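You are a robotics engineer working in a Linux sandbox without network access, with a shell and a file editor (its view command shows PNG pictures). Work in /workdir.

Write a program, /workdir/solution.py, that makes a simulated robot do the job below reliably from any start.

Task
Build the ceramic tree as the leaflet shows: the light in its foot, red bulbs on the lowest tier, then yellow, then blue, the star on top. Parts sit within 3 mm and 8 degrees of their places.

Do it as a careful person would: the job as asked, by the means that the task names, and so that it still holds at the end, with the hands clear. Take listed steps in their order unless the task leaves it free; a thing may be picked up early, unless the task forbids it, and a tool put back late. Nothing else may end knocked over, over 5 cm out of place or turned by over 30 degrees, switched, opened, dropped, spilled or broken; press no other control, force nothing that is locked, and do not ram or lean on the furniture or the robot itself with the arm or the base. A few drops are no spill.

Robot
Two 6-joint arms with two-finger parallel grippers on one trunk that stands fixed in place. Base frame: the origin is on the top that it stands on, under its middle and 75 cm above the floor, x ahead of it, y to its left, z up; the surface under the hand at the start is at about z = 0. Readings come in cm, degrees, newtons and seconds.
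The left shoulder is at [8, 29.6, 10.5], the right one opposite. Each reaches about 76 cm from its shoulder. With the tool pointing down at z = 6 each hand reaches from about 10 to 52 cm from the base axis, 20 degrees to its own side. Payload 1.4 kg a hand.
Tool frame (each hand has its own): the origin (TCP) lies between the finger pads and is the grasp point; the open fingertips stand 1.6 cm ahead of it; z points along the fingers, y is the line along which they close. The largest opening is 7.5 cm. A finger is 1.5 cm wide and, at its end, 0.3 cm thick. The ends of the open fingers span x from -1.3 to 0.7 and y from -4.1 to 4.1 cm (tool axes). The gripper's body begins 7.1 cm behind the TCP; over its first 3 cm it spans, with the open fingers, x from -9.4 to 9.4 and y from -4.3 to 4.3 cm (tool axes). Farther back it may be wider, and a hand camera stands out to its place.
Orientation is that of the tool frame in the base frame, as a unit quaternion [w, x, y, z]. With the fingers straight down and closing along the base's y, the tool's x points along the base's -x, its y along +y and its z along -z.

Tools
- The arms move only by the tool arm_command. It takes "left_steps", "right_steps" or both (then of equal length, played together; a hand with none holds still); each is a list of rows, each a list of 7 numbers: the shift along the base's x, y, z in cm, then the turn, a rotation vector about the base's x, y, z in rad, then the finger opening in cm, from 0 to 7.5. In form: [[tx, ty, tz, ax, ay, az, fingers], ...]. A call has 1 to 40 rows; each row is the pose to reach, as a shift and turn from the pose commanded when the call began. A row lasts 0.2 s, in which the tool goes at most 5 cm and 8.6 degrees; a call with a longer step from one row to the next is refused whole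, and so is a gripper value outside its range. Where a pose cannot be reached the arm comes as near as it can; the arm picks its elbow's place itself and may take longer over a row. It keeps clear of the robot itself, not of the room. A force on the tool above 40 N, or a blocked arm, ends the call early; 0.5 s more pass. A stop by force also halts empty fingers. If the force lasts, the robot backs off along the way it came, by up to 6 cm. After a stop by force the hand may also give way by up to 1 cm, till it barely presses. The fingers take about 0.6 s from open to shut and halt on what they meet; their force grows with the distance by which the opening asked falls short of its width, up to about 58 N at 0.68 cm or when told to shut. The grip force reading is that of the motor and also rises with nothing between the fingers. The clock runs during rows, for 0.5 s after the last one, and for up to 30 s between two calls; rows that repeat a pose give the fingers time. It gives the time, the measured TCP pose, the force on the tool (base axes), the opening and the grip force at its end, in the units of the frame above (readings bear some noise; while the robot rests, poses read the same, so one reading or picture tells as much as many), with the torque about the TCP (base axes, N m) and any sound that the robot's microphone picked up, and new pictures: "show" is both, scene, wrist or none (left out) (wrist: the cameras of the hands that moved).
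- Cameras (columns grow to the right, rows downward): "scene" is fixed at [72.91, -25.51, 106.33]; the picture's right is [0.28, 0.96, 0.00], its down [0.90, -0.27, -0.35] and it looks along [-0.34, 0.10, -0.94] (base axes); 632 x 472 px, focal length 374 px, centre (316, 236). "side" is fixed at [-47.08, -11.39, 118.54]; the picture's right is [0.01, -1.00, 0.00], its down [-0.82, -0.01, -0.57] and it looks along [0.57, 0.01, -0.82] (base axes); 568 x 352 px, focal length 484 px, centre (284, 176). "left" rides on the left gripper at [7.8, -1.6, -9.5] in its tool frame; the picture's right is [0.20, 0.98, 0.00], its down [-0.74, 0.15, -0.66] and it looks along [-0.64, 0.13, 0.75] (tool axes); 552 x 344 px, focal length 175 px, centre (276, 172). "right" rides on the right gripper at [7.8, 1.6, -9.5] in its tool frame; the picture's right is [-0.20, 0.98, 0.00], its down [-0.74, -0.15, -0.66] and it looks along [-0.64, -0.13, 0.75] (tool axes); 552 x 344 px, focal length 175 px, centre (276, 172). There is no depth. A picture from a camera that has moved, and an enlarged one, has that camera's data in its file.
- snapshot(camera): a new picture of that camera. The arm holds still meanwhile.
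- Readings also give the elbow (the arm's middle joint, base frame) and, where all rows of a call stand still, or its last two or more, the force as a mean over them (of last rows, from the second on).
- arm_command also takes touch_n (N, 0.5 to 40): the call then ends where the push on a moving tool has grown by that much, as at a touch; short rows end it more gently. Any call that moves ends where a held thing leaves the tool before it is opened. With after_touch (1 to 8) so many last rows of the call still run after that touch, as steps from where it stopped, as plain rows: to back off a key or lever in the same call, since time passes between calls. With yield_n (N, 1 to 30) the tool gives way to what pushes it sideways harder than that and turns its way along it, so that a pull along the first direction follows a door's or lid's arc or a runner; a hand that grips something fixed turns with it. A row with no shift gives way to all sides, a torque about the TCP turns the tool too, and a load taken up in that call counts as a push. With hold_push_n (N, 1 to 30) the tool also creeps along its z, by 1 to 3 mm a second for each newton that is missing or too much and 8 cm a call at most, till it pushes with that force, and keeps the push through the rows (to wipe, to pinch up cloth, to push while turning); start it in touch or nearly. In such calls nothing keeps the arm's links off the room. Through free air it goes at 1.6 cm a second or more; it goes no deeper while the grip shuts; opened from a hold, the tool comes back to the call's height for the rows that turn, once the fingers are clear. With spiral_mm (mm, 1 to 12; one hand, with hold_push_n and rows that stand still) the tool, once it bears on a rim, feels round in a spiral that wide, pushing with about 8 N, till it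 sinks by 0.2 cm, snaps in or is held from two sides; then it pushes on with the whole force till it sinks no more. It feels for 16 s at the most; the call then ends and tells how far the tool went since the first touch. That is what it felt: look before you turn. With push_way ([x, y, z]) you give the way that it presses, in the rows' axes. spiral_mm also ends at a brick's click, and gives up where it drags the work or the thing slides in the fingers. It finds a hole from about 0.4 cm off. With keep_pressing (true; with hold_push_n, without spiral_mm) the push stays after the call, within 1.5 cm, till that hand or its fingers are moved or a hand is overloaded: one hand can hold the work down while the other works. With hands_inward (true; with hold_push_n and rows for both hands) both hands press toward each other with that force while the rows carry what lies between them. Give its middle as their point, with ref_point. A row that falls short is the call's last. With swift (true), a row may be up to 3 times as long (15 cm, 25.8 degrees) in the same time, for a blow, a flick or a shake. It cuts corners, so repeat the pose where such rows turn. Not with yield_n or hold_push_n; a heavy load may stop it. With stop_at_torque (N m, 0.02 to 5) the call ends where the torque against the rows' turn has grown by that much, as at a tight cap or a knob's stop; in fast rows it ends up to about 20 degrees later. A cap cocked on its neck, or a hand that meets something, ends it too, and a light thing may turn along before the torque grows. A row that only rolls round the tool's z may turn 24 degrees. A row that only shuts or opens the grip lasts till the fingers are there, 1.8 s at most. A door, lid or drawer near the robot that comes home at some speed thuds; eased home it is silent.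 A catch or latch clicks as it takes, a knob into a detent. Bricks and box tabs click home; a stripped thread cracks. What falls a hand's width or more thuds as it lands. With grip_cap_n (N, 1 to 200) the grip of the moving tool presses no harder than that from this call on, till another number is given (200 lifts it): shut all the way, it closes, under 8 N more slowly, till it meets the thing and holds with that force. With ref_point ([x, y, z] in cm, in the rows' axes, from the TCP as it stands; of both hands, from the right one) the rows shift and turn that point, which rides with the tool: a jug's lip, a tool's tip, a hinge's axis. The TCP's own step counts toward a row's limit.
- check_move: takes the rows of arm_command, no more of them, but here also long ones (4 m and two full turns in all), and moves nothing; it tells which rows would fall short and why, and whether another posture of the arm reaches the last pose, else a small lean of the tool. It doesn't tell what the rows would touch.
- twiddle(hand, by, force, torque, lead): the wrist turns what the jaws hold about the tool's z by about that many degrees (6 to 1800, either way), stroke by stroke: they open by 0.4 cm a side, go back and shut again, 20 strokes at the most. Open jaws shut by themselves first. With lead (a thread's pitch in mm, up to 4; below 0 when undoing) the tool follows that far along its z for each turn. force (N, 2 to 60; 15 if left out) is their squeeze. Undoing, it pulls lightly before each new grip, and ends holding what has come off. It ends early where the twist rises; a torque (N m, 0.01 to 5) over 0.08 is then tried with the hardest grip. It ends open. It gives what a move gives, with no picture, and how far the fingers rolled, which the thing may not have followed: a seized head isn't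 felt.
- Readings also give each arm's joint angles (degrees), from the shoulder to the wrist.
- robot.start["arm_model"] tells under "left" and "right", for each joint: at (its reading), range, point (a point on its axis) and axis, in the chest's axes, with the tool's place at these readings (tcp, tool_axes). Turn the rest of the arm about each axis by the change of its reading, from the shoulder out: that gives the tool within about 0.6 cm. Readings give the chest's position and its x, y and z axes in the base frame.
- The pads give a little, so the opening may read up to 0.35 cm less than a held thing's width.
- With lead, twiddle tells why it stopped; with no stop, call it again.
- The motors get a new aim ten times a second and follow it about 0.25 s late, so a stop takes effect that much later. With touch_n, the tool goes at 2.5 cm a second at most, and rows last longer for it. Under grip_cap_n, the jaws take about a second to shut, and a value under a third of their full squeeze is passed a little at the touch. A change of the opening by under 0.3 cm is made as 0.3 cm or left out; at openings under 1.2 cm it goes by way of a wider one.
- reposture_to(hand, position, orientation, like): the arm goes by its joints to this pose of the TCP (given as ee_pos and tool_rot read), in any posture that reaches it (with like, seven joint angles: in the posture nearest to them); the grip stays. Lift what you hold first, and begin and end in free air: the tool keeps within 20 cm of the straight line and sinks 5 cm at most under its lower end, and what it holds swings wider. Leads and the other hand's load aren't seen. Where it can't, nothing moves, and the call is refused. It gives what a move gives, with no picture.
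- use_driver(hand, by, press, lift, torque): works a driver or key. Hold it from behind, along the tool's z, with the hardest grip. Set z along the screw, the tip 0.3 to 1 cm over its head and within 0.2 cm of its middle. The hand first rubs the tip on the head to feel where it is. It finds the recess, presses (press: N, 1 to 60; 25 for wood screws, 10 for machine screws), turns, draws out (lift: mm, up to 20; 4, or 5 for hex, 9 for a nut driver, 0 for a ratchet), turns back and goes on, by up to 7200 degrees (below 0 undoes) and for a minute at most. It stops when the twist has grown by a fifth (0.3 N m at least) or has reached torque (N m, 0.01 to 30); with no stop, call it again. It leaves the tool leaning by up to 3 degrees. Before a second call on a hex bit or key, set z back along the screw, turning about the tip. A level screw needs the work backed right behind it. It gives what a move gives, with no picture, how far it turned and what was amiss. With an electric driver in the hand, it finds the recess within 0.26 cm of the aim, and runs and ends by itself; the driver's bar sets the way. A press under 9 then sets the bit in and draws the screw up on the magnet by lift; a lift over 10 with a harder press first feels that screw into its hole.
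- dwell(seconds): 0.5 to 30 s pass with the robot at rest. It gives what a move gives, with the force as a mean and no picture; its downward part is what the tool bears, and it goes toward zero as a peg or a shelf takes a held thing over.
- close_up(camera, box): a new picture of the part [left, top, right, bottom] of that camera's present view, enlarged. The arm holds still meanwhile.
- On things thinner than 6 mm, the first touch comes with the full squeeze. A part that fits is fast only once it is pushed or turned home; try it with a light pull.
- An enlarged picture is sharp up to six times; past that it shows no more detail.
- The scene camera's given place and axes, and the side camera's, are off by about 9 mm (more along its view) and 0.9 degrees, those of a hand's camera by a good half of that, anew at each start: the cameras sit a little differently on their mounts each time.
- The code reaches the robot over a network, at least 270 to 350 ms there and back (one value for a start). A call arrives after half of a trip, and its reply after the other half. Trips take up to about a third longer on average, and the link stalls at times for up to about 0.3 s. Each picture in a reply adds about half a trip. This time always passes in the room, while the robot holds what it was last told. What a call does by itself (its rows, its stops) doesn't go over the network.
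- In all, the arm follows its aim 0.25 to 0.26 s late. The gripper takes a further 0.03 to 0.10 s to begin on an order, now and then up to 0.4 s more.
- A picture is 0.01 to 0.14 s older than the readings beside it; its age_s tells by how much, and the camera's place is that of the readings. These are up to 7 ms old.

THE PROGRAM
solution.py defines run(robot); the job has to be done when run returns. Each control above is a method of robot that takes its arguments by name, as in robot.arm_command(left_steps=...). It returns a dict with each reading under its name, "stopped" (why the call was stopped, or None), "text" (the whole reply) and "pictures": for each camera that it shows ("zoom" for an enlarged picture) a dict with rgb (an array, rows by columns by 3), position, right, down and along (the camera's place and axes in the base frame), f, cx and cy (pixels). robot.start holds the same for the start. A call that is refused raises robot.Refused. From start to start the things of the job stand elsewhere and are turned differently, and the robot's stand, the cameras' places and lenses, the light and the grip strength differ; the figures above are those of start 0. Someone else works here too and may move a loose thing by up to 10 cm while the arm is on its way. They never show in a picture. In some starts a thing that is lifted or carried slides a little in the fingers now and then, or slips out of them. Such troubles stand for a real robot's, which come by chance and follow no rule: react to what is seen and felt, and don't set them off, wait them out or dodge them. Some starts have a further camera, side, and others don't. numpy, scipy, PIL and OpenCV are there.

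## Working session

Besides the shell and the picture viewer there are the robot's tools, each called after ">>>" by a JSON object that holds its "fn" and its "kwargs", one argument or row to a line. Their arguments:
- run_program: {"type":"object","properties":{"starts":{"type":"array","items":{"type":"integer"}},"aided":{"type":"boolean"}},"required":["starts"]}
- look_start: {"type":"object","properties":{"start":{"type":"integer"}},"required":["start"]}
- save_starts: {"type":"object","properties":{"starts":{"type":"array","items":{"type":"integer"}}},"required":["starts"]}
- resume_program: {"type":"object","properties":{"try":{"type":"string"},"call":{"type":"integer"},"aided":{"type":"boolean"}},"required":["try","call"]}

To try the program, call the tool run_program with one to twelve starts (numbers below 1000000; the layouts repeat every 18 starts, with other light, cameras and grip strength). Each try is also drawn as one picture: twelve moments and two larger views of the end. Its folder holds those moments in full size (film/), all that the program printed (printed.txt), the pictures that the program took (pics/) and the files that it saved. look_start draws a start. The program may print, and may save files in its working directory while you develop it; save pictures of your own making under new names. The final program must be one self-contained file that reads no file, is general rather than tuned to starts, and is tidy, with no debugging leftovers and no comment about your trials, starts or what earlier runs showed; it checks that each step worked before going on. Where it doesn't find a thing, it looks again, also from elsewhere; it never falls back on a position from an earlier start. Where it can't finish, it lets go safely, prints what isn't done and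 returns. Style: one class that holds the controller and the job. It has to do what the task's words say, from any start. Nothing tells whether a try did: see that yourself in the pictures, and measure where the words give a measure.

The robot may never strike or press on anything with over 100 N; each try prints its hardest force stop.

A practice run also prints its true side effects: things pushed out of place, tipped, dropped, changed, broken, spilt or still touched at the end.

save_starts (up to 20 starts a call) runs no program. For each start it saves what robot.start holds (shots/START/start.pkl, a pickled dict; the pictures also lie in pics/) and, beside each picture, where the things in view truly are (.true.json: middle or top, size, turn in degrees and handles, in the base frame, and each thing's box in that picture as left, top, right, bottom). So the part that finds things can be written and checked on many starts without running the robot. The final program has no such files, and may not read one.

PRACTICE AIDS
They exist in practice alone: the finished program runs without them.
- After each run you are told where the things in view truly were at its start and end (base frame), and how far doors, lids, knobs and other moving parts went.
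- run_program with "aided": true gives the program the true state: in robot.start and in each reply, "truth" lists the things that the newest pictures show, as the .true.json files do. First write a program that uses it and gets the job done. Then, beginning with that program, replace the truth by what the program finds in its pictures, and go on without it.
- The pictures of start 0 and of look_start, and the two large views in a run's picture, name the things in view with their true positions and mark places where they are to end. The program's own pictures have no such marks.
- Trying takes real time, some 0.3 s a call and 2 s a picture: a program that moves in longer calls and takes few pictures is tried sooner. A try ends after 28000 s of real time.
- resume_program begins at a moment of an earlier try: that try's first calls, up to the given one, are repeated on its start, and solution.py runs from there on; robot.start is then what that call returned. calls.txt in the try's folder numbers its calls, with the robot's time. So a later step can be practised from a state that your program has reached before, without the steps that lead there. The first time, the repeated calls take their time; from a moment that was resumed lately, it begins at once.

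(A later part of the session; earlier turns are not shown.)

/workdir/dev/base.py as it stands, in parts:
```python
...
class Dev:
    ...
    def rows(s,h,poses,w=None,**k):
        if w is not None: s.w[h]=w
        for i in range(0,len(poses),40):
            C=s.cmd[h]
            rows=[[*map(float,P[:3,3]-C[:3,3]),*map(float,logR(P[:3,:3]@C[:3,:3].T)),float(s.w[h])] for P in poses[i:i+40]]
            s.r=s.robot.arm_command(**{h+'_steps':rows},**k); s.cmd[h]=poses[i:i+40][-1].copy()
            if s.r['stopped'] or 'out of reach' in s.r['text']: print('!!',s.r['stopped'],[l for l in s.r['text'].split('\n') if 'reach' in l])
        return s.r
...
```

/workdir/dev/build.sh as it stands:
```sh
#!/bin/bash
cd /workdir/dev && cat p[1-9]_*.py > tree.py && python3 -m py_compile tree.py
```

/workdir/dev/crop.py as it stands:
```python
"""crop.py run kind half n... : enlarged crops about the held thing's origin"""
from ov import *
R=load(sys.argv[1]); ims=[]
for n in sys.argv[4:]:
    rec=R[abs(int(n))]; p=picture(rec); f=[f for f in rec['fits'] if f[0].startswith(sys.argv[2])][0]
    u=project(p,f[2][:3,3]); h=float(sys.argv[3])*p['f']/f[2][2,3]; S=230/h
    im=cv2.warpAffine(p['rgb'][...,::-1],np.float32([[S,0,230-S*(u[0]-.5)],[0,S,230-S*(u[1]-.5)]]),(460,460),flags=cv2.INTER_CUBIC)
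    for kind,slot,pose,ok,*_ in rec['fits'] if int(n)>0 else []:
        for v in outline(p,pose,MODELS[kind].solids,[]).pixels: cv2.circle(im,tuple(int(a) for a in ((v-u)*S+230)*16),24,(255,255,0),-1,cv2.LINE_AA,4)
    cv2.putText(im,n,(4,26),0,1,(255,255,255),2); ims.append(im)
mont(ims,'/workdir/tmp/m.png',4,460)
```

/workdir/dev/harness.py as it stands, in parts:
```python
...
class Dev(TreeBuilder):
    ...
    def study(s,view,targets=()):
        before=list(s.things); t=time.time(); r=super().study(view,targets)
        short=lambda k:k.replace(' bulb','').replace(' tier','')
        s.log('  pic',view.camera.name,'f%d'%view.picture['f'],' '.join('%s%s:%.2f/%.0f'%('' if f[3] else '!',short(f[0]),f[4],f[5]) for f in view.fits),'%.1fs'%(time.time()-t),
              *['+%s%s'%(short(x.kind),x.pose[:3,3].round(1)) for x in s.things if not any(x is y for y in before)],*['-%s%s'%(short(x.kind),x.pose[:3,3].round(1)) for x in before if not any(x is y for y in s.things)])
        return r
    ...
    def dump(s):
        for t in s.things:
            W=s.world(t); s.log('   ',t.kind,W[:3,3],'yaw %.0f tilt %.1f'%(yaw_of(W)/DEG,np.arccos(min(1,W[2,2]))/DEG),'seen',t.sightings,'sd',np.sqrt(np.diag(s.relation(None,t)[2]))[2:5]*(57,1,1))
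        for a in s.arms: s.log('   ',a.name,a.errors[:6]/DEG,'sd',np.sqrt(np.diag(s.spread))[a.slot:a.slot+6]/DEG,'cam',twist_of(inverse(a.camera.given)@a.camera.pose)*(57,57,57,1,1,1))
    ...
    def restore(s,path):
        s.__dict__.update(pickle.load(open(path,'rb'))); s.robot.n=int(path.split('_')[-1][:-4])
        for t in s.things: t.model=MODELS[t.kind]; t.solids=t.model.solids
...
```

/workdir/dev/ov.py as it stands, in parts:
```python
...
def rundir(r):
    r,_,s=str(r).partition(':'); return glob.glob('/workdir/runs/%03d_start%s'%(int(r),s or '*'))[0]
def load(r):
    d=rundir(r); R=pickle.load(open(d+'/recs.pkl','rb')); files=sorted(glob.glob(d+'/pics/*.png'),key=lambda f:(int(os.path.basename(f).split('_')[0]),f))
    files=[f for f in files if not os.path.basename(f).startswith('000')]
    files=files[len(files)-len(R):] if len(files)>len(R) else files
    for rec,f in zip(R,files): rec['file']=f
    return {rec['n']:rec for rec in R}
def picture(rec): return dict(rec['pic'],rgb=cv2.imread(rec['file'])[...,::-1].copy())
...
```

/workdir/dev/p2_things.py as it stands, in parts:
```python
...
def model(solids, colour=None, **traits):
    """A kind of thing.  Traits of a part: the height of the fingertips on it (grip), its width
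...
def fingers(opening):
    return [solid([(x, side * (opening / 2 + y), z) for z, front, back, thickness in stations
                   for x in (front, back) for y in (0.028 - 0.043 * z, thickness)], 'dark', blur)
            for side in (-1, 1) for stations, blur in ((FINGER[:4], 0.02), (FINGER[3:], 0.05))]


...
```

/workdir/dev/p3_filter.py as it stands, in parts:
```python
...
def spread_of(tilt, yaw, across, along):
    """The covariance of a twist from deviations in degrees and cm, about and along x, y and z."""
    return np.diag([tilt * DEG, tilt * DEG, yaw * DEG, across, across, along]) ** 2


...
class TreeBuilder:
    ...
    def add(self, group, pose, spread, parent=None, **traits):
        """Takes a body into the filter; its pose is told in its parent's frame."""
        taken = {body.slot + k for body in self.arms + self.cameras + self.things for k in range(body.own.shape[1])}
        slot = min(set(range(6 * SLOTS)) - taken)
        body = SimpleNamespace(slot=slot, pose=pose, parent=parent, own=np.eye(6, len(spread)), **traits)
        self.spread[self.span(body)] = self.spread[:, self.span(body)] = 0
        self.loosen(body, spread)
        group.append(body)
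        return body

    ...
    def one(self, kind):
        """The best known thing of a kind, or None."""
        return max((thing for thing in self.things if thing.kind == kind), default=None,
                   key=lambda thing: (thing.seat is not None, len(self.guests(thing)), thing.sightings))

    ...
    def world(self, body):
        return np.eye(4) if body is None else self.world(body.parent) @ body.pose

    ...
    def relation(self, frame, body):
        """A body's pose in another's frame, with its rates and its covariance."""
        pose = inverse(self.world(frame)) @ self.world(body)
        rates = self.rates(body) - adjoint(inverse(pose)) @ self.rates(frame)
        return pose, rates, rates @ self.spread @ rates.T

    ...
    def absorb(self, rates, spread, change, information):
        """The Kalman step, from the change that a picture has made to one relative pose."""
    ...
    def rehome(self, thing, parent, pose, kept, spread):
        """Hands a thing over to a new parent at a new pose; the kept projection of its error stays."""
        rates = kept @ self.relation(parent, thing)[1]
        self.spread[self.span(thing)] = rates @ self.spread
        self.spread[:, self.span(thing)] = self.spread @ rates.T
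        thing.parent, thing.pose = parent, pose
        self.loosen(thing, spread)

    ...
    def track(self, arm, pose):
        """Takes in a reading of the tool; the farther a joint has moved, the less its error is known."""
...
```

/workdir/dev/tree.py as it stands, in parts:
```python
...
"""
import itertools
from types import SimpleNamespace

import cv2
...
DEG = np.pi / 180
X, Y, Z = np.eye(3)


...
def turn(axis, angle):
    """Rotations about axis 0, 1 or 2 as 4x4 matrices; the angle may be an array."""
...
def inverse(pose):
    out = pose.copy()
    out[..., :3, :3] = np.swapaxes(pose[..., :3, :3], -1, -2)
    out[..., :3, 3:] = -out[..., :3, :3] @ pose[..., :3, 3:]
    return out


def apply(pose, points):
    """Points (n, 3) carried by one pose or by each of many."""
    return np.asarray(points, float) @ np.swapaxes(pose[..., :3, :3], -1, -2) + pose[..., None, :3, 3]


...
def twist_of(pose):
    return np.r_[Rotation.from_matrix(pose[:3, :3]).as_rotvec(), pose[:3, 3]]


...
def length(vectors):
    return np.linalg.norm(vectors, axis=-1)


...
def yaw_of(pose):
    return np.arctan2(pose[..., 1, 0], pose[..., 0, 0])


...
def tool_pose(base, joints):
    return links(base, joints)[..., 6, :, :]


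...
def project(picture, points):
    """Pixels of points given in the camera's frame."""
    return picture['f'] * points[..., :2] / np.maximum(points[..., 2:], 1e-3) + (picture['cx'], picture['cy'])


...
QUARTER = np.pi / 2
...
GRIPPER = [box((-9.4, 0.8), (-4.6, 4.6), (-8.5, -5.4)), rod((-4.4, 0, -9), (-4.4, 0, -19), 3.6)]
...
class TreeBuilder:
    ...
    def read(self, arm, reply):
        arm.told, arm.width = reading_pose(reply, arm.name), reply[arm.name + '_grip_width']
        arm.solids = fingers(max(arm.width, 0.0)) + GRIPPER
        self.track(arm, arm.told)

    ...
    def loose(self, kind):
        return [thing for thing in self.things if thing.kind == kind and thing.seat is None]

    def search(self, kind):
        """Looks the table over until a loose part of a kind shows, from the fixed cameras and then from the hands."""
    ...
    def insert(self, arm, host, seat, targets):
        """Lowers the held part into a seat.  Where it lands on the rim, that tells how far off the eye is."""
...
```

```bash
cd /workdir/dev; cat sfit.py; sed -n 1,60p sfit_parts2.py; cat t_off.py layouts.py ../mont.py
```

```text
import sys,pickle,json; sys.path[:0]=['/workdir','/workdir/dev']
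from shapes0 import *
import kin
from mont import mont
from scipy.optimize import least_squares
np.set_printoptions(precision=3,suppress=True,linewidth=170)
def camT(p):
    M=np.eye(4); M[:3,:3]=np.array([p['right'],p['down'],p['along']]).T; M[:3,3]=p['position']; return M
def loadpic(f):
    p=json.load(open(f[:-4]+'.json')); p['rgb']=cv2.imread(f)[...,::-1].copy(); return p
def draw(pic,pose,solids,scene,crop=True,size=400):
    e=outline(pic,pose,solids,scene); im=pic['rgb'][...,::-1].copy()
    if not len(e.pixels): return cv2.resize(im,(size,size))
    c=(e.pixels.max(0)+e.pixels.min(0))/2; h=(e.pixels.max(0)-e.pixels.min(0)).max()/2*1.12; k=size/2/h
    A=np.array([[k,0,size/2-k*(c[0]-.5)],[0,k,size/2-k*(c[1]-.5)]]); im=cv2.warpAffine(im,A,(size,size),flags=cv2.INTER_CUBIC)
    for u in (e.pixels-c)*k+size/2: cv2.circle(im,tuple((u*16).astype(int).tolist()),14,(255,0,255),-1,cv2.LINE_AA,4)
    return im
def acquire(pic,pose,solids,scene,yaws=(0,),s=(.05,.05,.05,1.2,1.2,1.2)):
    S=np.diag(s)**2
    pl={}; p1,sc=max((sweep_outline(pic,pose@turn(2,y),S,solids,scene,pl) for y in yaws),key=lambda t:t[1])
    f=fit_outline(pic,p1,p1,S,solids,scene)
    if f is not None: f=fit_outline(pic,f.pose,p1,S,solids,scene)
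    return f,sc
def bundle(views,P,names,rounds=(.15,.08,.05),prior=.3,ps=(.06,.06,.06,2,2,2)):
    """views: dicts pic, pose (or key shared), make(P), scene"""
    keys=sorted({v['key'] for v in views},key=str); poses={v['key']:v['pose'] for v in views}; P0=dict(P)
    for width in rounds:
        obs=[]; cache={}
        def mk(v,n):
            key=(id(v['make']),n)
            if key not in cache: cache[key]=v['make'](P if n is None else dict(P,**{n:P[n]+.01}))
            return cache[key]
        for v in views:
            sol=mk(v,None); e=outline(v['pic'],poses[v['key']],sol,v['scene']); im=cv2.GaussianBlur(v['pic']['rgb'].astype(np.float32),(0,0),.6)
            off,h=find_edges(im,e,1+np.hypot(width,2*e.blur)*e.scale); noise=np.hypot(.35,e.blur*e.scale)
            def pts(sol):
                r=e.rows; out=np.zeros((len(r),3))
                for k in set(r[:,5].astype(int)):
                    m=r[:,5]==k; C=sol[k].corners; out[m]=C[r[m,6].astype(int)]*(1-r[m,8:9])+C[r[m,7].astype(int)]*r[m,8:9]
                return out
            R=edge_rates(v['pic'],poses[v['key']],e); J=np.zeros((len(R),len(names)+6*len(keys))); k=keys.index(v['key']); J[:,len(names)+6*k:len(names)+6*k+6]=R
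            for j,n in enumerate(names):
                if n in v.get('uses',names): J[:,j]=((pts(mk(v,n))-e.points)/.01*R[:,3:]).sum(1)
            w=np.sqrt(np.clip(h/20,0,1))/noise; obs.append((J*w[:,None],off*w))
        J=np.vstack([o[0] for o in obs]); y=np.concatenate([o[1] for o in obs]); x=np.zeros(J.shape[1])
        pr=np.r_[np.full(len(names),prior),np.tile(ps,len(keys))]; x0=np.r_[[P0[n]-P[n] for n in names],np.zeros(6*len(keys))]
        for t in (6,4,3,2,2,2):
            w=1/(1+((y-J@x)/t)**2)**2; H=(J.T*w)@J*.25+np.diag(1/pr**2); x=np.linalg.solve(H,(J.T*w)@y*.25+x0/pr**2)
        for j,n in enumerate(names): P[n]+=x[j]
        for k,key in enumerate(keys): poses[key]=poses[key]@motion(x[len(names)+6*k:len(names)+6*k+6])
    sd=np.sqrt(np.diag(np.linalg.inv(H)))
    print(' '.join('%s=%.3f(%.3f)'%(n,P[n],sd[j]) for j,n in enumerate(names)),'| median',np.median(abs(y-J@x)).round(2))
    for v in views: v['pose']=poses[v['key']]
    return P
from sfit import *
P=pickle.load(open('P2.pkl','rb')); V=pickle.load(open('V2.pkl','rb'))
for v in V: v['make']=MAKE[v['k']]
P.update(sp=1.6,fc=1.9,spd=0.,spe=.2,Lr2=3.9,Mr2=3.05,Sr2=2.2,sc=.07,sd=.05,tz=3.6,tr2=1.1)
G={'tiers':(('large','medium','small'),'so sz sc sh sd sp spc spd spe Lr0 Lz0 Lr1 Lr2 Lh LR Mr0 Mz0 Mr1 Mr2 Mh Sr0 Sz0 Sr1 Sr2 Sh SR'),'foot':(('foot',),'fd fc ft0 ft1 fz fh fsc fo'),'light':(('light',),'lz lc ld ld1 ld2'),
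'tip':(('tip',),'tr0 tz0 tr1 tr2 tz tc tcc'),'star':(('star',),'ss sl ssz sr st szc'),'blue':(('blue',),'pe pr pc pl b1 br2 b2 br3')}
for g,(ks,names) in G.items():
    W=[v for v in V if v['k'] in ks]
    for rep in range(3):
        for v in W:
            f,sc=acquire(v['pic'],v['pose'],v['make'](P),v['scene'],s=(.03,.03,.03 if g in('tiers','foot','star') else 1e-4,.5,.5,.5)); v['pose']=f.pose; v['share']=f.share
        P=bundle(W,P,names.split(),rounds=(.15,.1,.1) if rep<2 else (.1,.06,.05),ps=(.03,.03,.03,1,1,1))
    print(np.round([v['share'] for v in W],2))
pickle.dump(P,open('P3.pkl','wb')); pickle.dump([{k:v for k,v in d.items() if k!='make'} for d in V],open('V3.pkl','wb'))
mont([draw(v['pic'],v['pose'],v['make'](P),v['scene'],size=230) for v in V if v['k'] not in('star','blue')],'/workdir/tmp/m.png',8)
"""offline smoke test from a checkpoint: plans only"""
from harness import *
import harness
class R:
    start=pickle.load(open('../shots/11/start.pkl','rb')); Refused=ValueError
import os; os.chdir('/workdir/tmp')
D=Dev(R); D.f=sys.stdout; D.restore('/workdir/runs/011_start11/ck_100.pkl')
host=D.one('large tier')
for kind in('red bulb',):
    goals=[g for seat in D.empty_seats(kind,'large tier') for g in D.stations(MODELS[kind],host,host.model.seats[kind][seat],seat)]
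    D.plan(D.loose(kind),goals); D.plan(D.loose('blue bulb'),goals); D.plan(D.loose('yellow bulb')[:1],goals)
    for t in D.loose('blue bulb'): D.plan([t],goals)
print(D.undone())
import json,glob,cv2,numpy as np
def things(n):
    out={}
    for m in [k for k in glob.glob('/workdir/shots/*') if int(k.split('/')[-1])%18==n]:
        for f in glob.glob(m+'/pics/*.true.json'):
            for t in json.load(open(f))['things']:
                out[(t['name'],round(t['centre'][0]),round(t['centre'][1]))]=t
    return list(out.values())
if __name__=='__main__':
    S=3.3; ims=[]
    for n in range(18):
        im=np.full((330,400,3),235,np.uint8); px=lambda x,y:(int(200-y*S*1.),int(290-x*S))
        for y in (30,-30): cv2.circle(im,px(6,y),10,(0,0,0),-1); cv2.circle(im,px(6,y),int(50*S),(190,190,190),1)
        cv2.circle(im,px(0,0),14,(90,90,90),-1)
        T=things(n)
        for t in T:
            nm=t['name']; c=(0,0,255) if 'red' in nm else (0,190,230) if 'yellow' in nm else (255,0,0) if 'blue' in nm else (30,60,120) if 'foot' in nm else (255,0,255) if 'light' in nm else (0,128,255) if 'star' in nm else (0,130,0)
            r=max(2,int(max(t['size'][:2])/2*S)) if 'bulb' not in nm else 2
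            cv2.circle(im,px(*t['centre'][:2]),r,c,-1)
            if 'bulb' in nm and t['tilt']>5: cv2.circle(im,px(*t['centre'][:2]),6,c,1)
            if 'star' in nm:
                a=np.radians(t['yaw']+90); d=np.array([np.cos(a),np.sin(a)])*18
                cv2.line(im,px(*(np.array(t['centre'][:2])-d)),px(*(np.array(t['centre'][:2])+d)),c,1)
        cv2.putText(im,'%d (%d)'%(n,len(T)),(3,15),0,.5,(0,0,0),1); cv2.rectangle(im,(0,0),(399,329),(0,0,0)); ims.append(im)
    ims+= [np.zeros_like(ims[0])]*2
    cv2.imwrite('/workdir/tmp/lay.png',np.vstack([np.hstack(ims[i:i+5]) for i in range(0,20,5)]))
import sys,cv2,numpy as np,glob
def mont(fs,out,cols=3,w=None,label=True):
    ims=[]
    for f in fs:
        i=cv2.imread(f) if isinstance(f,str) else f
        if w: i=cv2.resize(i,(w,int(i.shape[0]*w/i.shape[1])),interpolation=cv2.INTER_AREA if w<i.shape[1] else cv2.INTER_CUBIC)
        i=i.copy()
        if label and isinstance(f,str): cv2.putText(i,f.split('/')[-1][:-4],(3,14),0,0.5,(255,0,255),1)
        ims.append(i)
    W=max(i.shape[1] for i in ims)
    rows=[]
    for j in range(0,len(ims),cols):
        r=ims[j:j+cols]; H=max(i.shape[0] for i in r)
        o=np.zeros((H,W*cols,3),np.uint8)
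        for k,i in enumerate(r): o[:i.shape[0],k*W:k*W+i.shape[1]]=i
        rows.append(o)
    cv2.imwrite(out,np.vstack(rows))
if __name__=='__main__':
    mont(sys.argv[3:],'tmp/m.png',int(sys.argv[1]),int(sys.argv[2]) or None)
```

```bash
cd /workdir; export OMP_NUM_THREADS=1; sed -n '/ 219 .*PLAN/,/ 246 .*PLAN/p' runs/015_start11/dbg.txt | cut -c1-170; 
```

```text
 219   448 PLAN yellow bulb [ 47.8 -42.2   0. ] right tilt 15 cost 3.4 -> medium tier 2 [ 35.7 -25.5   9.2] 0.3s
 220   451   route right [ 47.8 -42.4   9. ] [-17.  33.  69.  66. -12. -45.] miss [ 0.11 -0.15  0.28]
 221   453   pic right f174 !yellow:0.58/2 yellow:0.67/0 large:0.85/4 foot:0.69/4 medium:0.64/2 red:1.00/1 !red:0.42/0 0.3s
 222   455   slide [ 0.02  0.04 -3.78] miss [-0.1  -0.02  0.15] F [-0.  0.  0.] w 2.94
 223   456   pic right f699 yellow:1.00/2 0.1s
 224   458   slide [ 0.06  0.05 -2.91] miss [-0.19 -0.04 -0.14] F [1. 0. 0.] w 2.94
 225   459   pic right f699 yellow:1.00/1 0.0s
 226   461   slide [0.18 0.04 0.09] miss [ 0.07 -0.03  0.07] F [-2.  1. -1.] w 2.94
 227   462   pic right f699 yellow:1.00/0 0.0s
 228   464   grip -> 1.06 19.8
 229   467   slide [0. 0. 6.] miss [-0.17  0.03 -0.96] F [-0.  1.  0.] w 1.06
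 230   469   pic right f699 yellow:1.00/1 0.0s
 231   473   route right [ 35.7 -25.4  17.4] [  9.   3.  90.  73.  -5. -21.] miss [ 0.06 -0.02  0.32]
 232   474   pic right f316 medium:0.90/2 yellow:1.00/0 board:0.97/1 large:0.89/1 foot:0.96/2 tip:1.00/0 red:1.00/0 red:0.65/0 0.2s
 233   478   alight [-0.08  0.08 -3.79] miss [0.09 0.06 0.25] F [1. 0. 1.] w 1.06
 234   479   pic right f505 medium:0.98/0 yellow:1.00/0 large:0.91/0 foot:0.92/1 red:0.97/0 red:0.68/0 red:0.90/1 0.3s
 235   482   alight [-0.1  -0.04 -0.22] miss [-0.07  0.01 -0.06] F [ 1. -0.  1.] w 1.06
 236   483   pic right f527 medium:0.96/0 yellow:1.00/0 large:0.93/0 foot:0.91/1 red:0.94/0 red:0.79/0 red:0.91/0 0.3s
 236   483   REL aligned [-0.05 -0.02  1.44] tilt [0.24 0.27] yaw -0.1 sd [0.05 0.03 0.06] host [ 39.72 -21.35   8.41] ht 0.0
 237   486   slide [ 0.    0.   -1.64] miss [-0.03  0.03  0.9 ] F [0. 1. 7.] w 1.06
 238   488   pic right f557 medium:0.81/3 yellow:1.00/0 large:0.96/5 red:0.97/1 red:0.94/0 0.4s
 238   488   REL down [0.02 0.03 0.77] tilt [-0.59  0.79] yaw -0.2 sd [0.05 0.02 0.06] host [ 39.71 -21.35   8.41] ht 0.1
 239   491   slide [0. 0. 1.] miss [-0.02  0.05 -0.08] F [-1. -1. -1.] w 1.06
 240   493   alight [ 0.3  -0.03 -0.42] miss [ 0.03  0.02 -0.13] F [ 2. -0.  0.] w 1.06
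 241   495   pic right f513 medium:0.96/1 yellow:1.00/0 large:0.93/0 foot:0.92/1 red:0.94/0 red:0.76/0 0.2s
 241   495   REL aligned [0.28 0.14 1.08] tilt [-0.29 -0.24] yaw -0.0 sd [0.05 0.02 0.06] host [ 39.71 -21.35   8.42] ht 0.1
 242   497   slide [ 0.    0.   -1.53] miss [-0.03  0.03  0.25] F [ 1. -0.  1.] w 1.06
 243   499   pic right f571 medium:0.78/2 yellow:1.00/0 large:0.89/0 foot:0.90/0 red:0.97/0 red:0.95/0 0.3s
 243   499   REL down [ 0.27  0.13 -0.23] tilt [-0.35 -0.14] yaw -0.1 sd [0.05 0.02 0.06] host [ 39.71 -21.35   8.42] ht 0.1
 244   501   release -> 1.76 [ 0.02 -0.11 -0.04]
 245   502   slide [0.   0.   4.38] miss [-0.02  0.06 -0.15] F [-2. -0. -0.] w 1.76
 246   503   pic right f699 yellow:1.00/1 large:0.94/0 medium:0.98/3 red:1.00/0 red:0.68/0 0.2s
 246   503   REL released [ 0.05  0.04 -0.19] tilt [0.86 0.26] yaw -0.0 sd [0.12 0.04 0.14] host [ 39.71 -21.35   8.42] ht 0.1
 246   504 PLAN yellow bulb [32.8  7.8 -0. ] right tilt 22 cost 3.6 -> medium tier 0 [ 43.8 -17.3   9.2] 0.3s
```

```bash
cd /workdir/dev; export OMP_NUM_THREADS=1; python3 crop.py 15:11 yellow 2.4 227 236 238 243 -227 -236 -238 -243 246 -246 -241 -230
```

```text
(no output)
```

View /workdir/tmp/m.png

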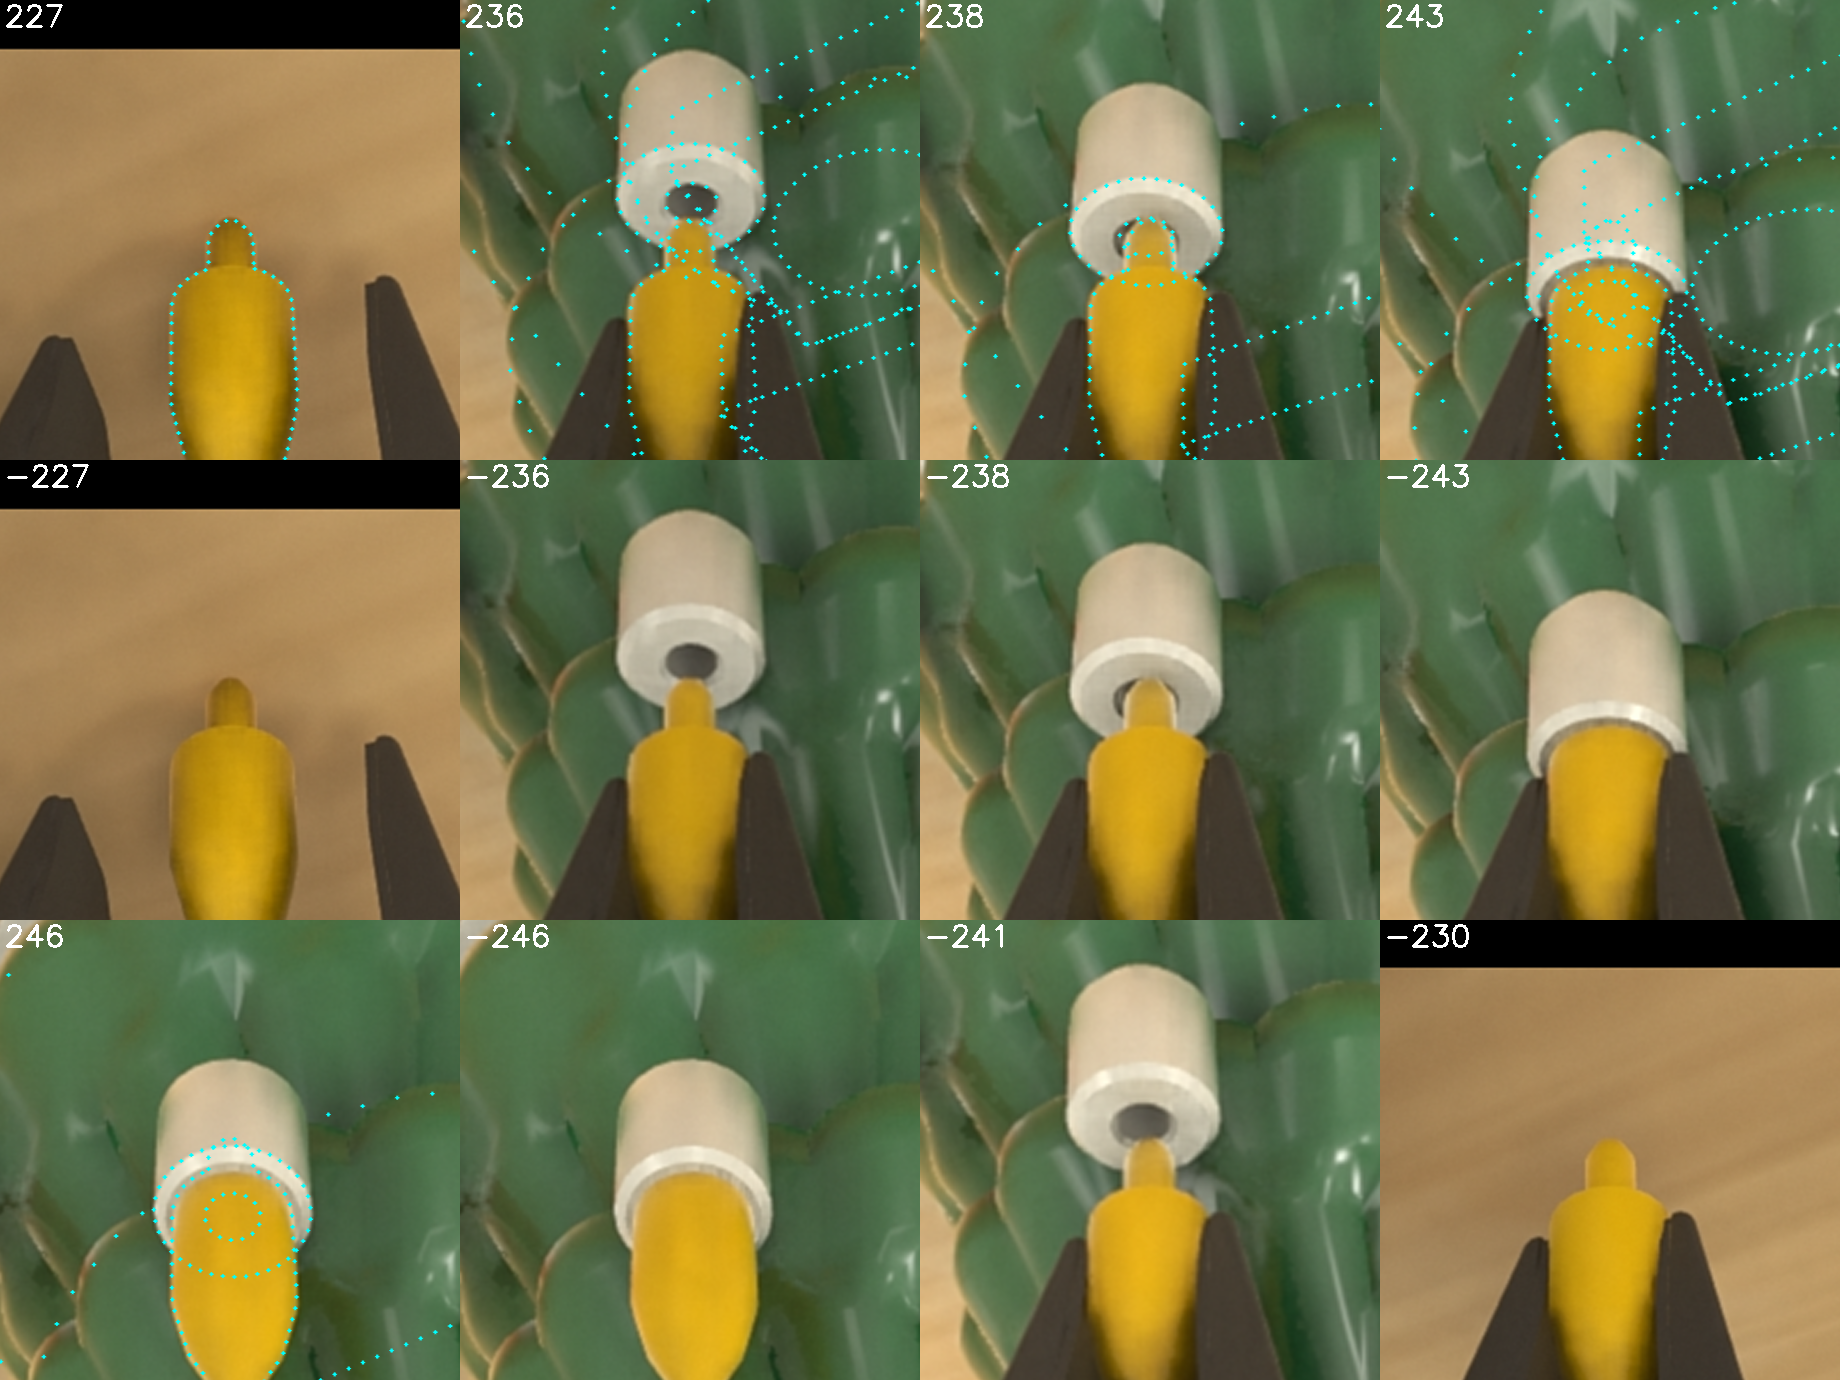

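```bash
cd /workdir/dev; python3 - <<'E'
import re
s=open('p1_geom.py').read()
s=s.replace('''import itertools
from types import SimpleNamespace
''','''import itertools
''').replace('''X, Y, Z = np.eye(3)
''','''Z = np.array([0.0, 0.0, 1.0])


def record(**fields):
    """A plain bundle of named values that is equal to itself alone."""
    bundle = lambda: None
    bundle.__dict__.update(fields)
    return bundle
''')
print(re.findall(r'\b[XY]\b',open('tree.py').read()))
E
grep -c SimpleNamespace p*.py
```

```text
['X', 'Y']
p1_geom.py:4
p2_things.py:1
p3_filter.py:1
p4_vision.py:3
p5_motion.py:0
p6_job.py:1
p7_plan.py:2
p8_hands.py:0
p9_job.py:0
```

```bash
cd /workdir/dev; python3 - <<'E'
s=open('p3_filter.py').read()
s=s.replace("body = SimpleNamespace(slot=slot,","body = SimpleNamespace(identity=object(), slot=slot,")
open('p3_filter.py','w').write(s)
E
cat > replay.py <<'E'
"""replay.py RUN:START [first last] : runs the present estimator over a recorded try"""
import sys; sys.path[:0]=['/workdir/dev','/workdir']
from harness import *
import harness,ov,re,glob
class Rep(Dev):
    def __init__(s,run,first=0,log=None):
        s.dir=ov.rundir(run); s.R=ov.load(run); s.f=log or open(os.devnull,'w'); s.t0=time.time(); s.recs=[]; s.robot=SimpleNamespace(n=0); s.samples=[]; s.keep=False
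        cks=sorted(int(f.split('_')[-1][:-4]) for f in glob.glob(s.dir+'/ck_*.pkl')); s.first=min(c for c in cks if c>=first)
        s.restore(s.dir+'/ck_%d.pkl'%s.first)
        for b in s.arms+s.cameras+s.things:
            d=dict(b.__dict__); b.__dict__.clear(); b.identity=object(); b.__dict__.update({k:v for k,v in d.items() if k!='identity'})
    def settle(s,view,body,sights,pose):
        r=super().settle(view,body,sights,pose)
        if r and s.keep and hasattr(body,'kind'): view.hits.append((body,sights))
        return r
    def play(s,last=1e9,out=print):
        thing=arm=host=None; line=''; state='pick'; s.rows=[]
        for l in open(s.dir+'/dbg.txt'):
            w=l.split()
            if len(w)<3 or not w[0].isdigit(): continue
            n=int(w[0]); s.robot.n=n
            if n<s.first or n>last or (n==s.first and w[2]!='PLAN'): continue
            if w[2]=='PLAN':
                out(line[:250]); m=re.search(r'PLAN (.*?) \[(.*?)\] (\w+) tilt (\S+).*-> (.*?) (\d|None) ',l); arm=s.arms[m[3]=='right']; p=np.array(m[2].split(),float)
                line='%d %s %s t%s:'%(n,m[1][:6],m[3][0],m[4]); host=s.one(m[5]); num=int(m[6]) if m[6]!='None' else None
                if arm.held is None: thing=min(s.loose(m[1]),key=lambda t:length(t.pose[:3,3]-p)); state='pick'
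            elif w[2]=='pic':
                rec=s.R[n]; cam=[c for c in s.cameras if c.name==rec['cam']][0]
                for a,(rd,_,wd) in zip(s.arms,rec['arms']):
                    a.width=wd; a.solids=fingers(max(wd,0))+GRIPPER; s.track(a,tool_pose(a.base,rd))
                view=SimpleNamespace(camera=cam,picture=ov.picture(rec),planes={},fits=[],n=n,hits=[])
                tg=[thing] if thing in s.things else []
                if state=='held' and host and rec['fits'] and rec['fits'][0][0]==host.kind: tg=[host,thing]
                s.study(view,tg); s.recs.append(dict(rec,fits=view.fits))
                if s.keep: s.sample(view)
            elif w[2]=='grip':
                arm.width=float(w[4])
                if -.5<arm.width-thing.model.width<.3: s.take_over(arm,thing); state='held'; p0=inverse(arm.camera.pose)@thing.pose
            elif w[2]=='release' and arm.held:
                arm.held=None; seat=s.nearest(thing,host,num); s.hand_over(thing,host,seat); state='free'
            elif w[2]=='REL':
                if w[3]!='released': seat=s.nearest(thing,host,num)
                off=s.world(thing)[:3,3]-(s.world(host)@seat)[:3,3]; ray=s.world(thing)[:3,3]-s.world(arm.camera)[:3,3]; ray/=length(ray); h=ray[:2]/length(ray[:2])
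                off=np.array([off[:2]@h,off[0]*-h[1]+off[1]*h[0],off[2]])
                if w[3]=='aligned':
                    p1=inverse(arm.camera.pose)@thing.pose
                    if 'drift' not in line: line+=' drift %.2f'%(length(p1[:3,3])-length(p0[:3,3]))
                if w[3]=='down': line+=' D(%.2f %.2f %.2f)'%tuple(off); down=off
                if w[3]=='released':
                    line+=' r(%.2f %.2f %.2f)'%tuple(off); s.pin(thing,seat); thing.seat=num; s.rows.append((thing.kind,down,off))
        out(line[:250])
    def nearest(s,thing,host,num):
        rel=s.relation(host,thing)[0]; seats=host.model.seats[thing.kind]; seat=seats[length(seats[:,:3,3]-rel[:3,3]).argmin()]
        y=yaw_of(rel); p=thing.model.period
        return seat@turn(2,np.round(y/QUARTER)*QUARTER if p==QUARTER else y)
    if not hasattr(TreeBuilder,'take_over'):
        def take_over(s,arm,thing):
            pose=s.relation(arm,thing)[0]; pose[1,3]-=apply(pose,[Z*thing.model.grip])[0,1]
            s.rehome(thing,arm,pose,np.eye(6),spread_of(2,2 if thing.model.period else .1,.06,.05)); arm.held=thing
        def hand_over(s,thing,host,seat): s.rehome(thing,host,seat,np.zeros((6,6)),spread_of(3,3 if thing.model.period else .1,.15,.3))
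        def pin(s,thing,seat):
            offset=twist_of(inverse(thing.pose)@seat); _,rates,spread=s.relation(thing.parent,thing)
            play=spread_of(2 if thing.model.pegged else .4,3,.04,.03); s.absorb(rates,spread,spread@np.linalg.solve(spread+play,offset),np.linalg.inv(play))
    def sample(s,view):
        if view.camera.parent is None: return
        back=inverse(s.world(view.camera)); bodies=[]
        for t in s.things:
            chain=[]; b=t
            while b in s.things: chain.append((id(b.identity),b.kind,b.pose.copy())); b=b.parent
            bodies.append(dict(id=id(t.identity),kind=t.kind,pose=back@s.world(t),chain=chain,held=b is not None,ok=any(t is h for h,_ in view.hits),seated=t.seat is not None))
        a=view.camera.parent
        s.samples.append(dict(n=view.n,rec={k:s.R[view.n][k] for k in('pic','file')},bodies=bodies,hand=(back@a.pose,a.width),eye=s.world(view.camera)))
def summary(rows):
    for name in('bulb','tier','light','tip','star'):
        d=np.array([np.r_[r[1],r[2]] for r in rows if r[0].endswith(name)])
        if len(d): print('%-6s n%d'%(name,len(d)),'down',np.median(d[:,:3],0),'sd',d[:,:3].std(0),'released',np.median(d[:,3:],0),'sd',d[:,3:].std(0))
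if __name__=='__main__':
    os.chdir('/workdir/tmp'); a=[x for x in sys.argv[1:] if x[0]!='-']; tag=a[0].replace(':','_')
    D=Rep(a[0],int(a[1]) if len(a)>1 else 0,open('rep_%s.txt'%tag,'w')); D.keep='-k' in sys.argv
    D.play(int(a[2]) if len(a)>2 else 1e9,(lambda l:None) if '-q' in sys.argv else print); summary(D.rows); pickle.dump(D.recs,open('rep_%s.pkl'%tag,'wb'))
    if D.keep: pickle.dump(D.samples,open('samples_%s.pkl'%tag,'wb'))
E
./build.sh; export OMP_NUM_THREADS=1 OPENBLAS_NUM_THREADS=1; (time python3 replay.py 15:11 -k) > ../tmp/a.txt 2>&1 & (python3 replay.py 15:14 0 640 -k; python3 replay.py 15:7 0 330 -k) > ../tmp/b.txt 2>&1; wait; cat ../tmp/a.txt ../tmp/b.txt
```

```text
40 light r t15: drift -0.04 D(-0.04 0.03 0.08) r(-0.08 0.03 0.12)
64 large  r t38: drift -0.11 D(0.07 -0.07 -0.05) r(0.02 -0.06 -0.06)
86 red bu r t7: drift 0.03 D(0.12 0.06 -0.11) r(0.04 -0.02 -0.17)
104 red bu r t15: drift 0.06 D(-0.99 -0.03 0.46)
129 red bu r t15: drift 0.07 D(0.05 0.09 0.51) D(0.31 0.06 0.10) r(0.05 0.00 -0.21)
145 red bu r t15: drift 0.04 D(0.21 0.00 0.13) r(0.02 0.02 -0.24)
169 red bu r t7: drift 0.06 D(0.07 -0.01 -0.06) r(0.08 -0.01 -0.18)
191 medium r t30: drift 0.39 D(0.02 0.02 0.07) r(0.03 -0.01 0.03)
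219 yellow r t15: drift 0.05 D(0.02 0.02 0.77) D(0.29 0.05 -0.22) r(0.06 0.02 -0.19)
246 yellow r t22: drift -0.04 D(0.11 0.02 0.84) D(0.31 0.06 -0.20) r(0.06 0.03 -0.25)
277 yellow r t22: drift 0.01 D(0.10 0.09 0.82) D(0.36 0.01 0.04) r(0.08 -0.04 -0.23)
308 yellow r t15: drift 0.02 D(-0.07 -0.03 0.91) D(0.26 0.01 -0.17) r(0.05 -0.01 -0.27)
343 small  r t30:
360 small  r t38: drift 0.24 D(0.08 0.01 0.01) r(0.06 -0.00 -0.00)
388 blue b r t30: drift 0.00 D(0.01 0.03 0.89) D(0.31 0.04 -0.10) r(0.13 0.03 -0.13)
415 blue b r t22: drift 0.02 D(0.08 0.07 0.80) D(0.34 0.06 0.08) r(0.09 0.02 -0.18)
446 blue b l t45: drift 0.01 D(0.13 0.01 -0.03) r(0.08 -0.01 -0.10)
474 blue b r t30:
495 blue b r t-30: drift -0.01 D(-0.11 -0.06 0.07) r(-0.09 0.02 -0.10)
516 tip r t30: drift -0.07 D(0.29 0.08 1.38) D(0.60 0.07 0.70) D(0.33 -0.03 0.17) r(-0.09 0.01 0.11)
557 star r t38: drift -0.02 D(0.16 -0.02 -0.02) r(0.05 -0.03 0.05)
bulb   n12 down [ 0.28  0.03 -0.05] sd [0.13 0.04 0.12] released [ 0.06  0.01 -0.19] sd [0.05 0.02 0.05]
tier   n3 down [0.07 0.01 0.01] sd [0.02 0.04 0.05] released [ 0.03 -0.01 -0.  ] sd [0.02 0.03 0.04]
light  n1 down [-0.04  0.03  0.08] sd [0. 0. 0.] released [-0.08  0.03  0.12] sd [0. 0. 0.]
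tip    n1 down [ 0.33 -0.03  0.17] sd [0. 0. 0.] released [-0.09  0.01  0.11] sd [0. 0. 0.]
star   n1 down [ 0.16 -0.02 -0.02] sd [0. 0. 0.] released [ 0.05 -0.03  0.05] sd [0. 0. 0.]

real	0m30.727s
user	0m29.514s
sys	0m0.860s

105 light r t7: drift -0.09 D(0.06 -0.03 0.16) r(-0.01 -0.01 0.16)
137 large  r t30: drift -0.06 D(0.14 -0.10 0.00) r(0.01 -0.00 -0.06)
159 red bu r t15: drift 0.04 D(0.24 0.05 -0.11) r(0.09 0.02 -0.21)
181 red bu r t15: drift 0.03 D(0.11 -0.03 0.77) D(0.24 0.08 -0.26) r(0.03 0.02 -0.22)
204 red bu r t15: drift 0.01 D(0.15 0.02 -0.10) r(0.08 0.01 -0.13)
226 red bu r t7: drift 0.05 D(0.12 0.01 -0.02) r(0.06 -0.02 -0.15)
246 medium r t30: drift -0.01 D(0.02 0.02 0.02) r(-0.03 -0.01 0.01)
270 yellow r t15: drift 0.03 D(0.15 -0.03 -0.04) r(0.11 0.04 -0.19)
293 yellow r t7: drift 0.03 D(0.07 0.03 -0.10) r(0.06 0.01 -0.22)
314 yellow r t30: drift -0.09 D(0.33 0.07 0.12) r(0.11 -0.03 -0.22)
350 yellow r t15: drift -0.01 D(-0.42 -0.03 0.62) D(0.81 0.08 0.46) D(0.12 0.63 0.61) D(-0.01 0.09 0.58) D(0.82 0.02 0.72) D(0.25 0.05 0.48)
407 yellow r t15: drift 0.03 D(-0.08 0.03 0.62) D(0.33 0.02 -0.01) r(0.09 0.11 -0.26)
425 small  r t30: drift 0.10 D(0.05 -0.02 0.08) r(0.02 -0.01 0.08)
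449 blue b r t22: drift -0.03 D(0.21 0.04 0.01) r(0.11 -0.04 -0.13)
471 blue b r t22: drift 0.04 D(0.19 -0.02 -0.14) r(0.13 0.01 -0.21)
491 blue b r t38: drift 0.04 D(0.59 -0.02 0.64) D(0.54 -0.01 -0.24) r(0.18 0.01 -0.16)
527 blue b r t-38:
536 blue b r t-38:
544 blue b r t-38:
552 blue b r t-30:
560 blue b r t-38:
568 blue b r t-38:
576 blue b r t-30: drift 0.04 D(0.09 -0.13 0.15) r(0.15 0.04 -0.07)
604 tip r t30: drift -0.05 D(0.45 -0.07 1.86) D(-0.34 -0.04 1.44) D(0.58 -0.01 1.87) D(-0.32 -0.01 1.43)
bulb   n12 down [ 0.2   0.02 -0.07] sd [0.12 0.05 0.12] released [ 0.1   0.01 -0.2 ] sd [0.04 0.04 0.05]
tier   n3 down [ 0.05 -0.02  0.02] sd [0.05 0.05 0.03] released [ 0.01 -0.01  0.01] sd [0.02 0.   0.06]
light  n1 down [ 0.06 -0.03  0.16] sd [0. 0. 0.] released [-0.01 -0.01  0.16] sd [0. 0. 0.]

33 light r t22: drift -0.13 D(-0.03 0.01 0.09) r(-0.06 0.02 0.12)
61 large  r t38: drift 0.02 D(0.05 0.01 0.08) r(0.00 0.01 0.02)
89 red bu r t7: drift 0.04 D(0.48 0.01 0.29) r(0.10 -0.00 -0.08)
107 red bu r t22: drift -0.02 D(0.12 0.02 0.72) D(0.37 -0.01 -0.07) r(0.15 0.02 -0.15)
136 red bu r t15: drift -0.03 D(0.20 0.04 -0.21) r(0.04 0.04 -0.18)
158 red bu r t15: drift -0.08 D(0.19 -0.09 0.53) D(0.35 -0.02 -0.16) r(0.08 0.06 -0.11)
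195 medium r t38: drift -0.07 D(-0.05 -0.03 -0.05) r(-0.04 -0.00 0.06)
219 yellow r t22: drift 0.01 D(0.12 0.04 -0.01) r(0.09 -0.09 -0.17)
239 yellow r t22: drift 0.05 D(-0.12 -0.00 0.44) D(0.22 -0.01 -0.00) r(0.05 0.03 -0.26)
268 yellow r t22: drift 0.01 D(0.02 -0.02 0.89) D(0.19 -0.00 -0.12) r(0.10 -0.08 -0.23)
293 yellow r t-30: drift 0.18 D(-0.02 -0.36 0.64) D(0.07 -0.09 -0.03) r(-0.01 -0.02 -0.15)
321 small  r t30:
bulb   n8 down [ 0.21 -0.01 -0.05] sd [0.13 0.04 0.14] released [ 0.09  0.01 -0.16] sd [0.05 0.05 0.06]
tier   n2 down [ 0.   -0.01  0.01] sd [0.05 0.02 0.06] released [-0.02  0.    0.04] sd [0.02 0.01 0.02]
light  n1 down [-0.03  0.01  0.09] sd [0. 0. 0.] released [-0.06  0.02  0.12] sd [0. 0. 0.]
```

```bash
cd /workdir/dev; export OMP_NUM_THREADS=1; python3 crop.py 15:11 tip 5 -525 -528 -557 -519; cp ../tmp/m.png ../tmp/m1.png; python3 - <<'E'
import cv2,glob,numpy as np,pickle,sys
sys.path.insert(0,'/workdir/dev')
from ov import *
ims=[]
for run in('15:11','15:14','15:7'):
    R=load(run); c=[]
    for n,rec in R.items():
        for f in rec['fits']:
            if f[0]=='tip' and f[3]:
                ray=f[2][:3,3]/length(f[2][:3,3]); c.append((-(ray@f[2][:3,2])*1+0*rec['pic']['f']/f[2][2,3],rec['pic']['f']/f[2][2,3],n,f[2]))
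    c=[x for x in c if x[1]>10]; c.sort(key=lambda x:-x[0])
    for x in c[:2]:
        p=picture(R[x[2]]); u=project(p,apply(x[3],[[0,0,2]])[0]); h=4*x[1]; S=150/h
        ims.append(cv2.warpAffine(p['rgb'][...,::-1],np.float32([[S,0,150-S*u[0]],[0,S,150-S*u[1]]]),(300,300),flags=cv2.INTER_CUBIC)); print(run,x[:3])
a=cv2.imread('/workdir/tmp/m1.png'); b=np.zeros((300,a.shape[1],3),np.uint8); h=np.hstack(ims); b[:,:h.shape[1]]=h
cv2.imwrite('/workdir/tmp/m.png',np.vstack([a,b]))
E
```

```text
15:11 (np.float64(0.7998560285593623), np.float64(10.424036078657537), 519)
15:11 (np.float64(0.775866571580432), np.float64(16.32320737044401), 570)
15:14 (np.float64(0.8177454118421685), np.float64(10.863891529223658), 606)
15:14 (np.float64(0.8003297150542027), np.float64(16.117157181183707), 1119)
15:7 (np.float64(0.9364131548595472), np.float64(15.36175332811648), 221)
15:7 (np.float64(0.9027208077371809), np.float64(71.55714912091548), 223)
```

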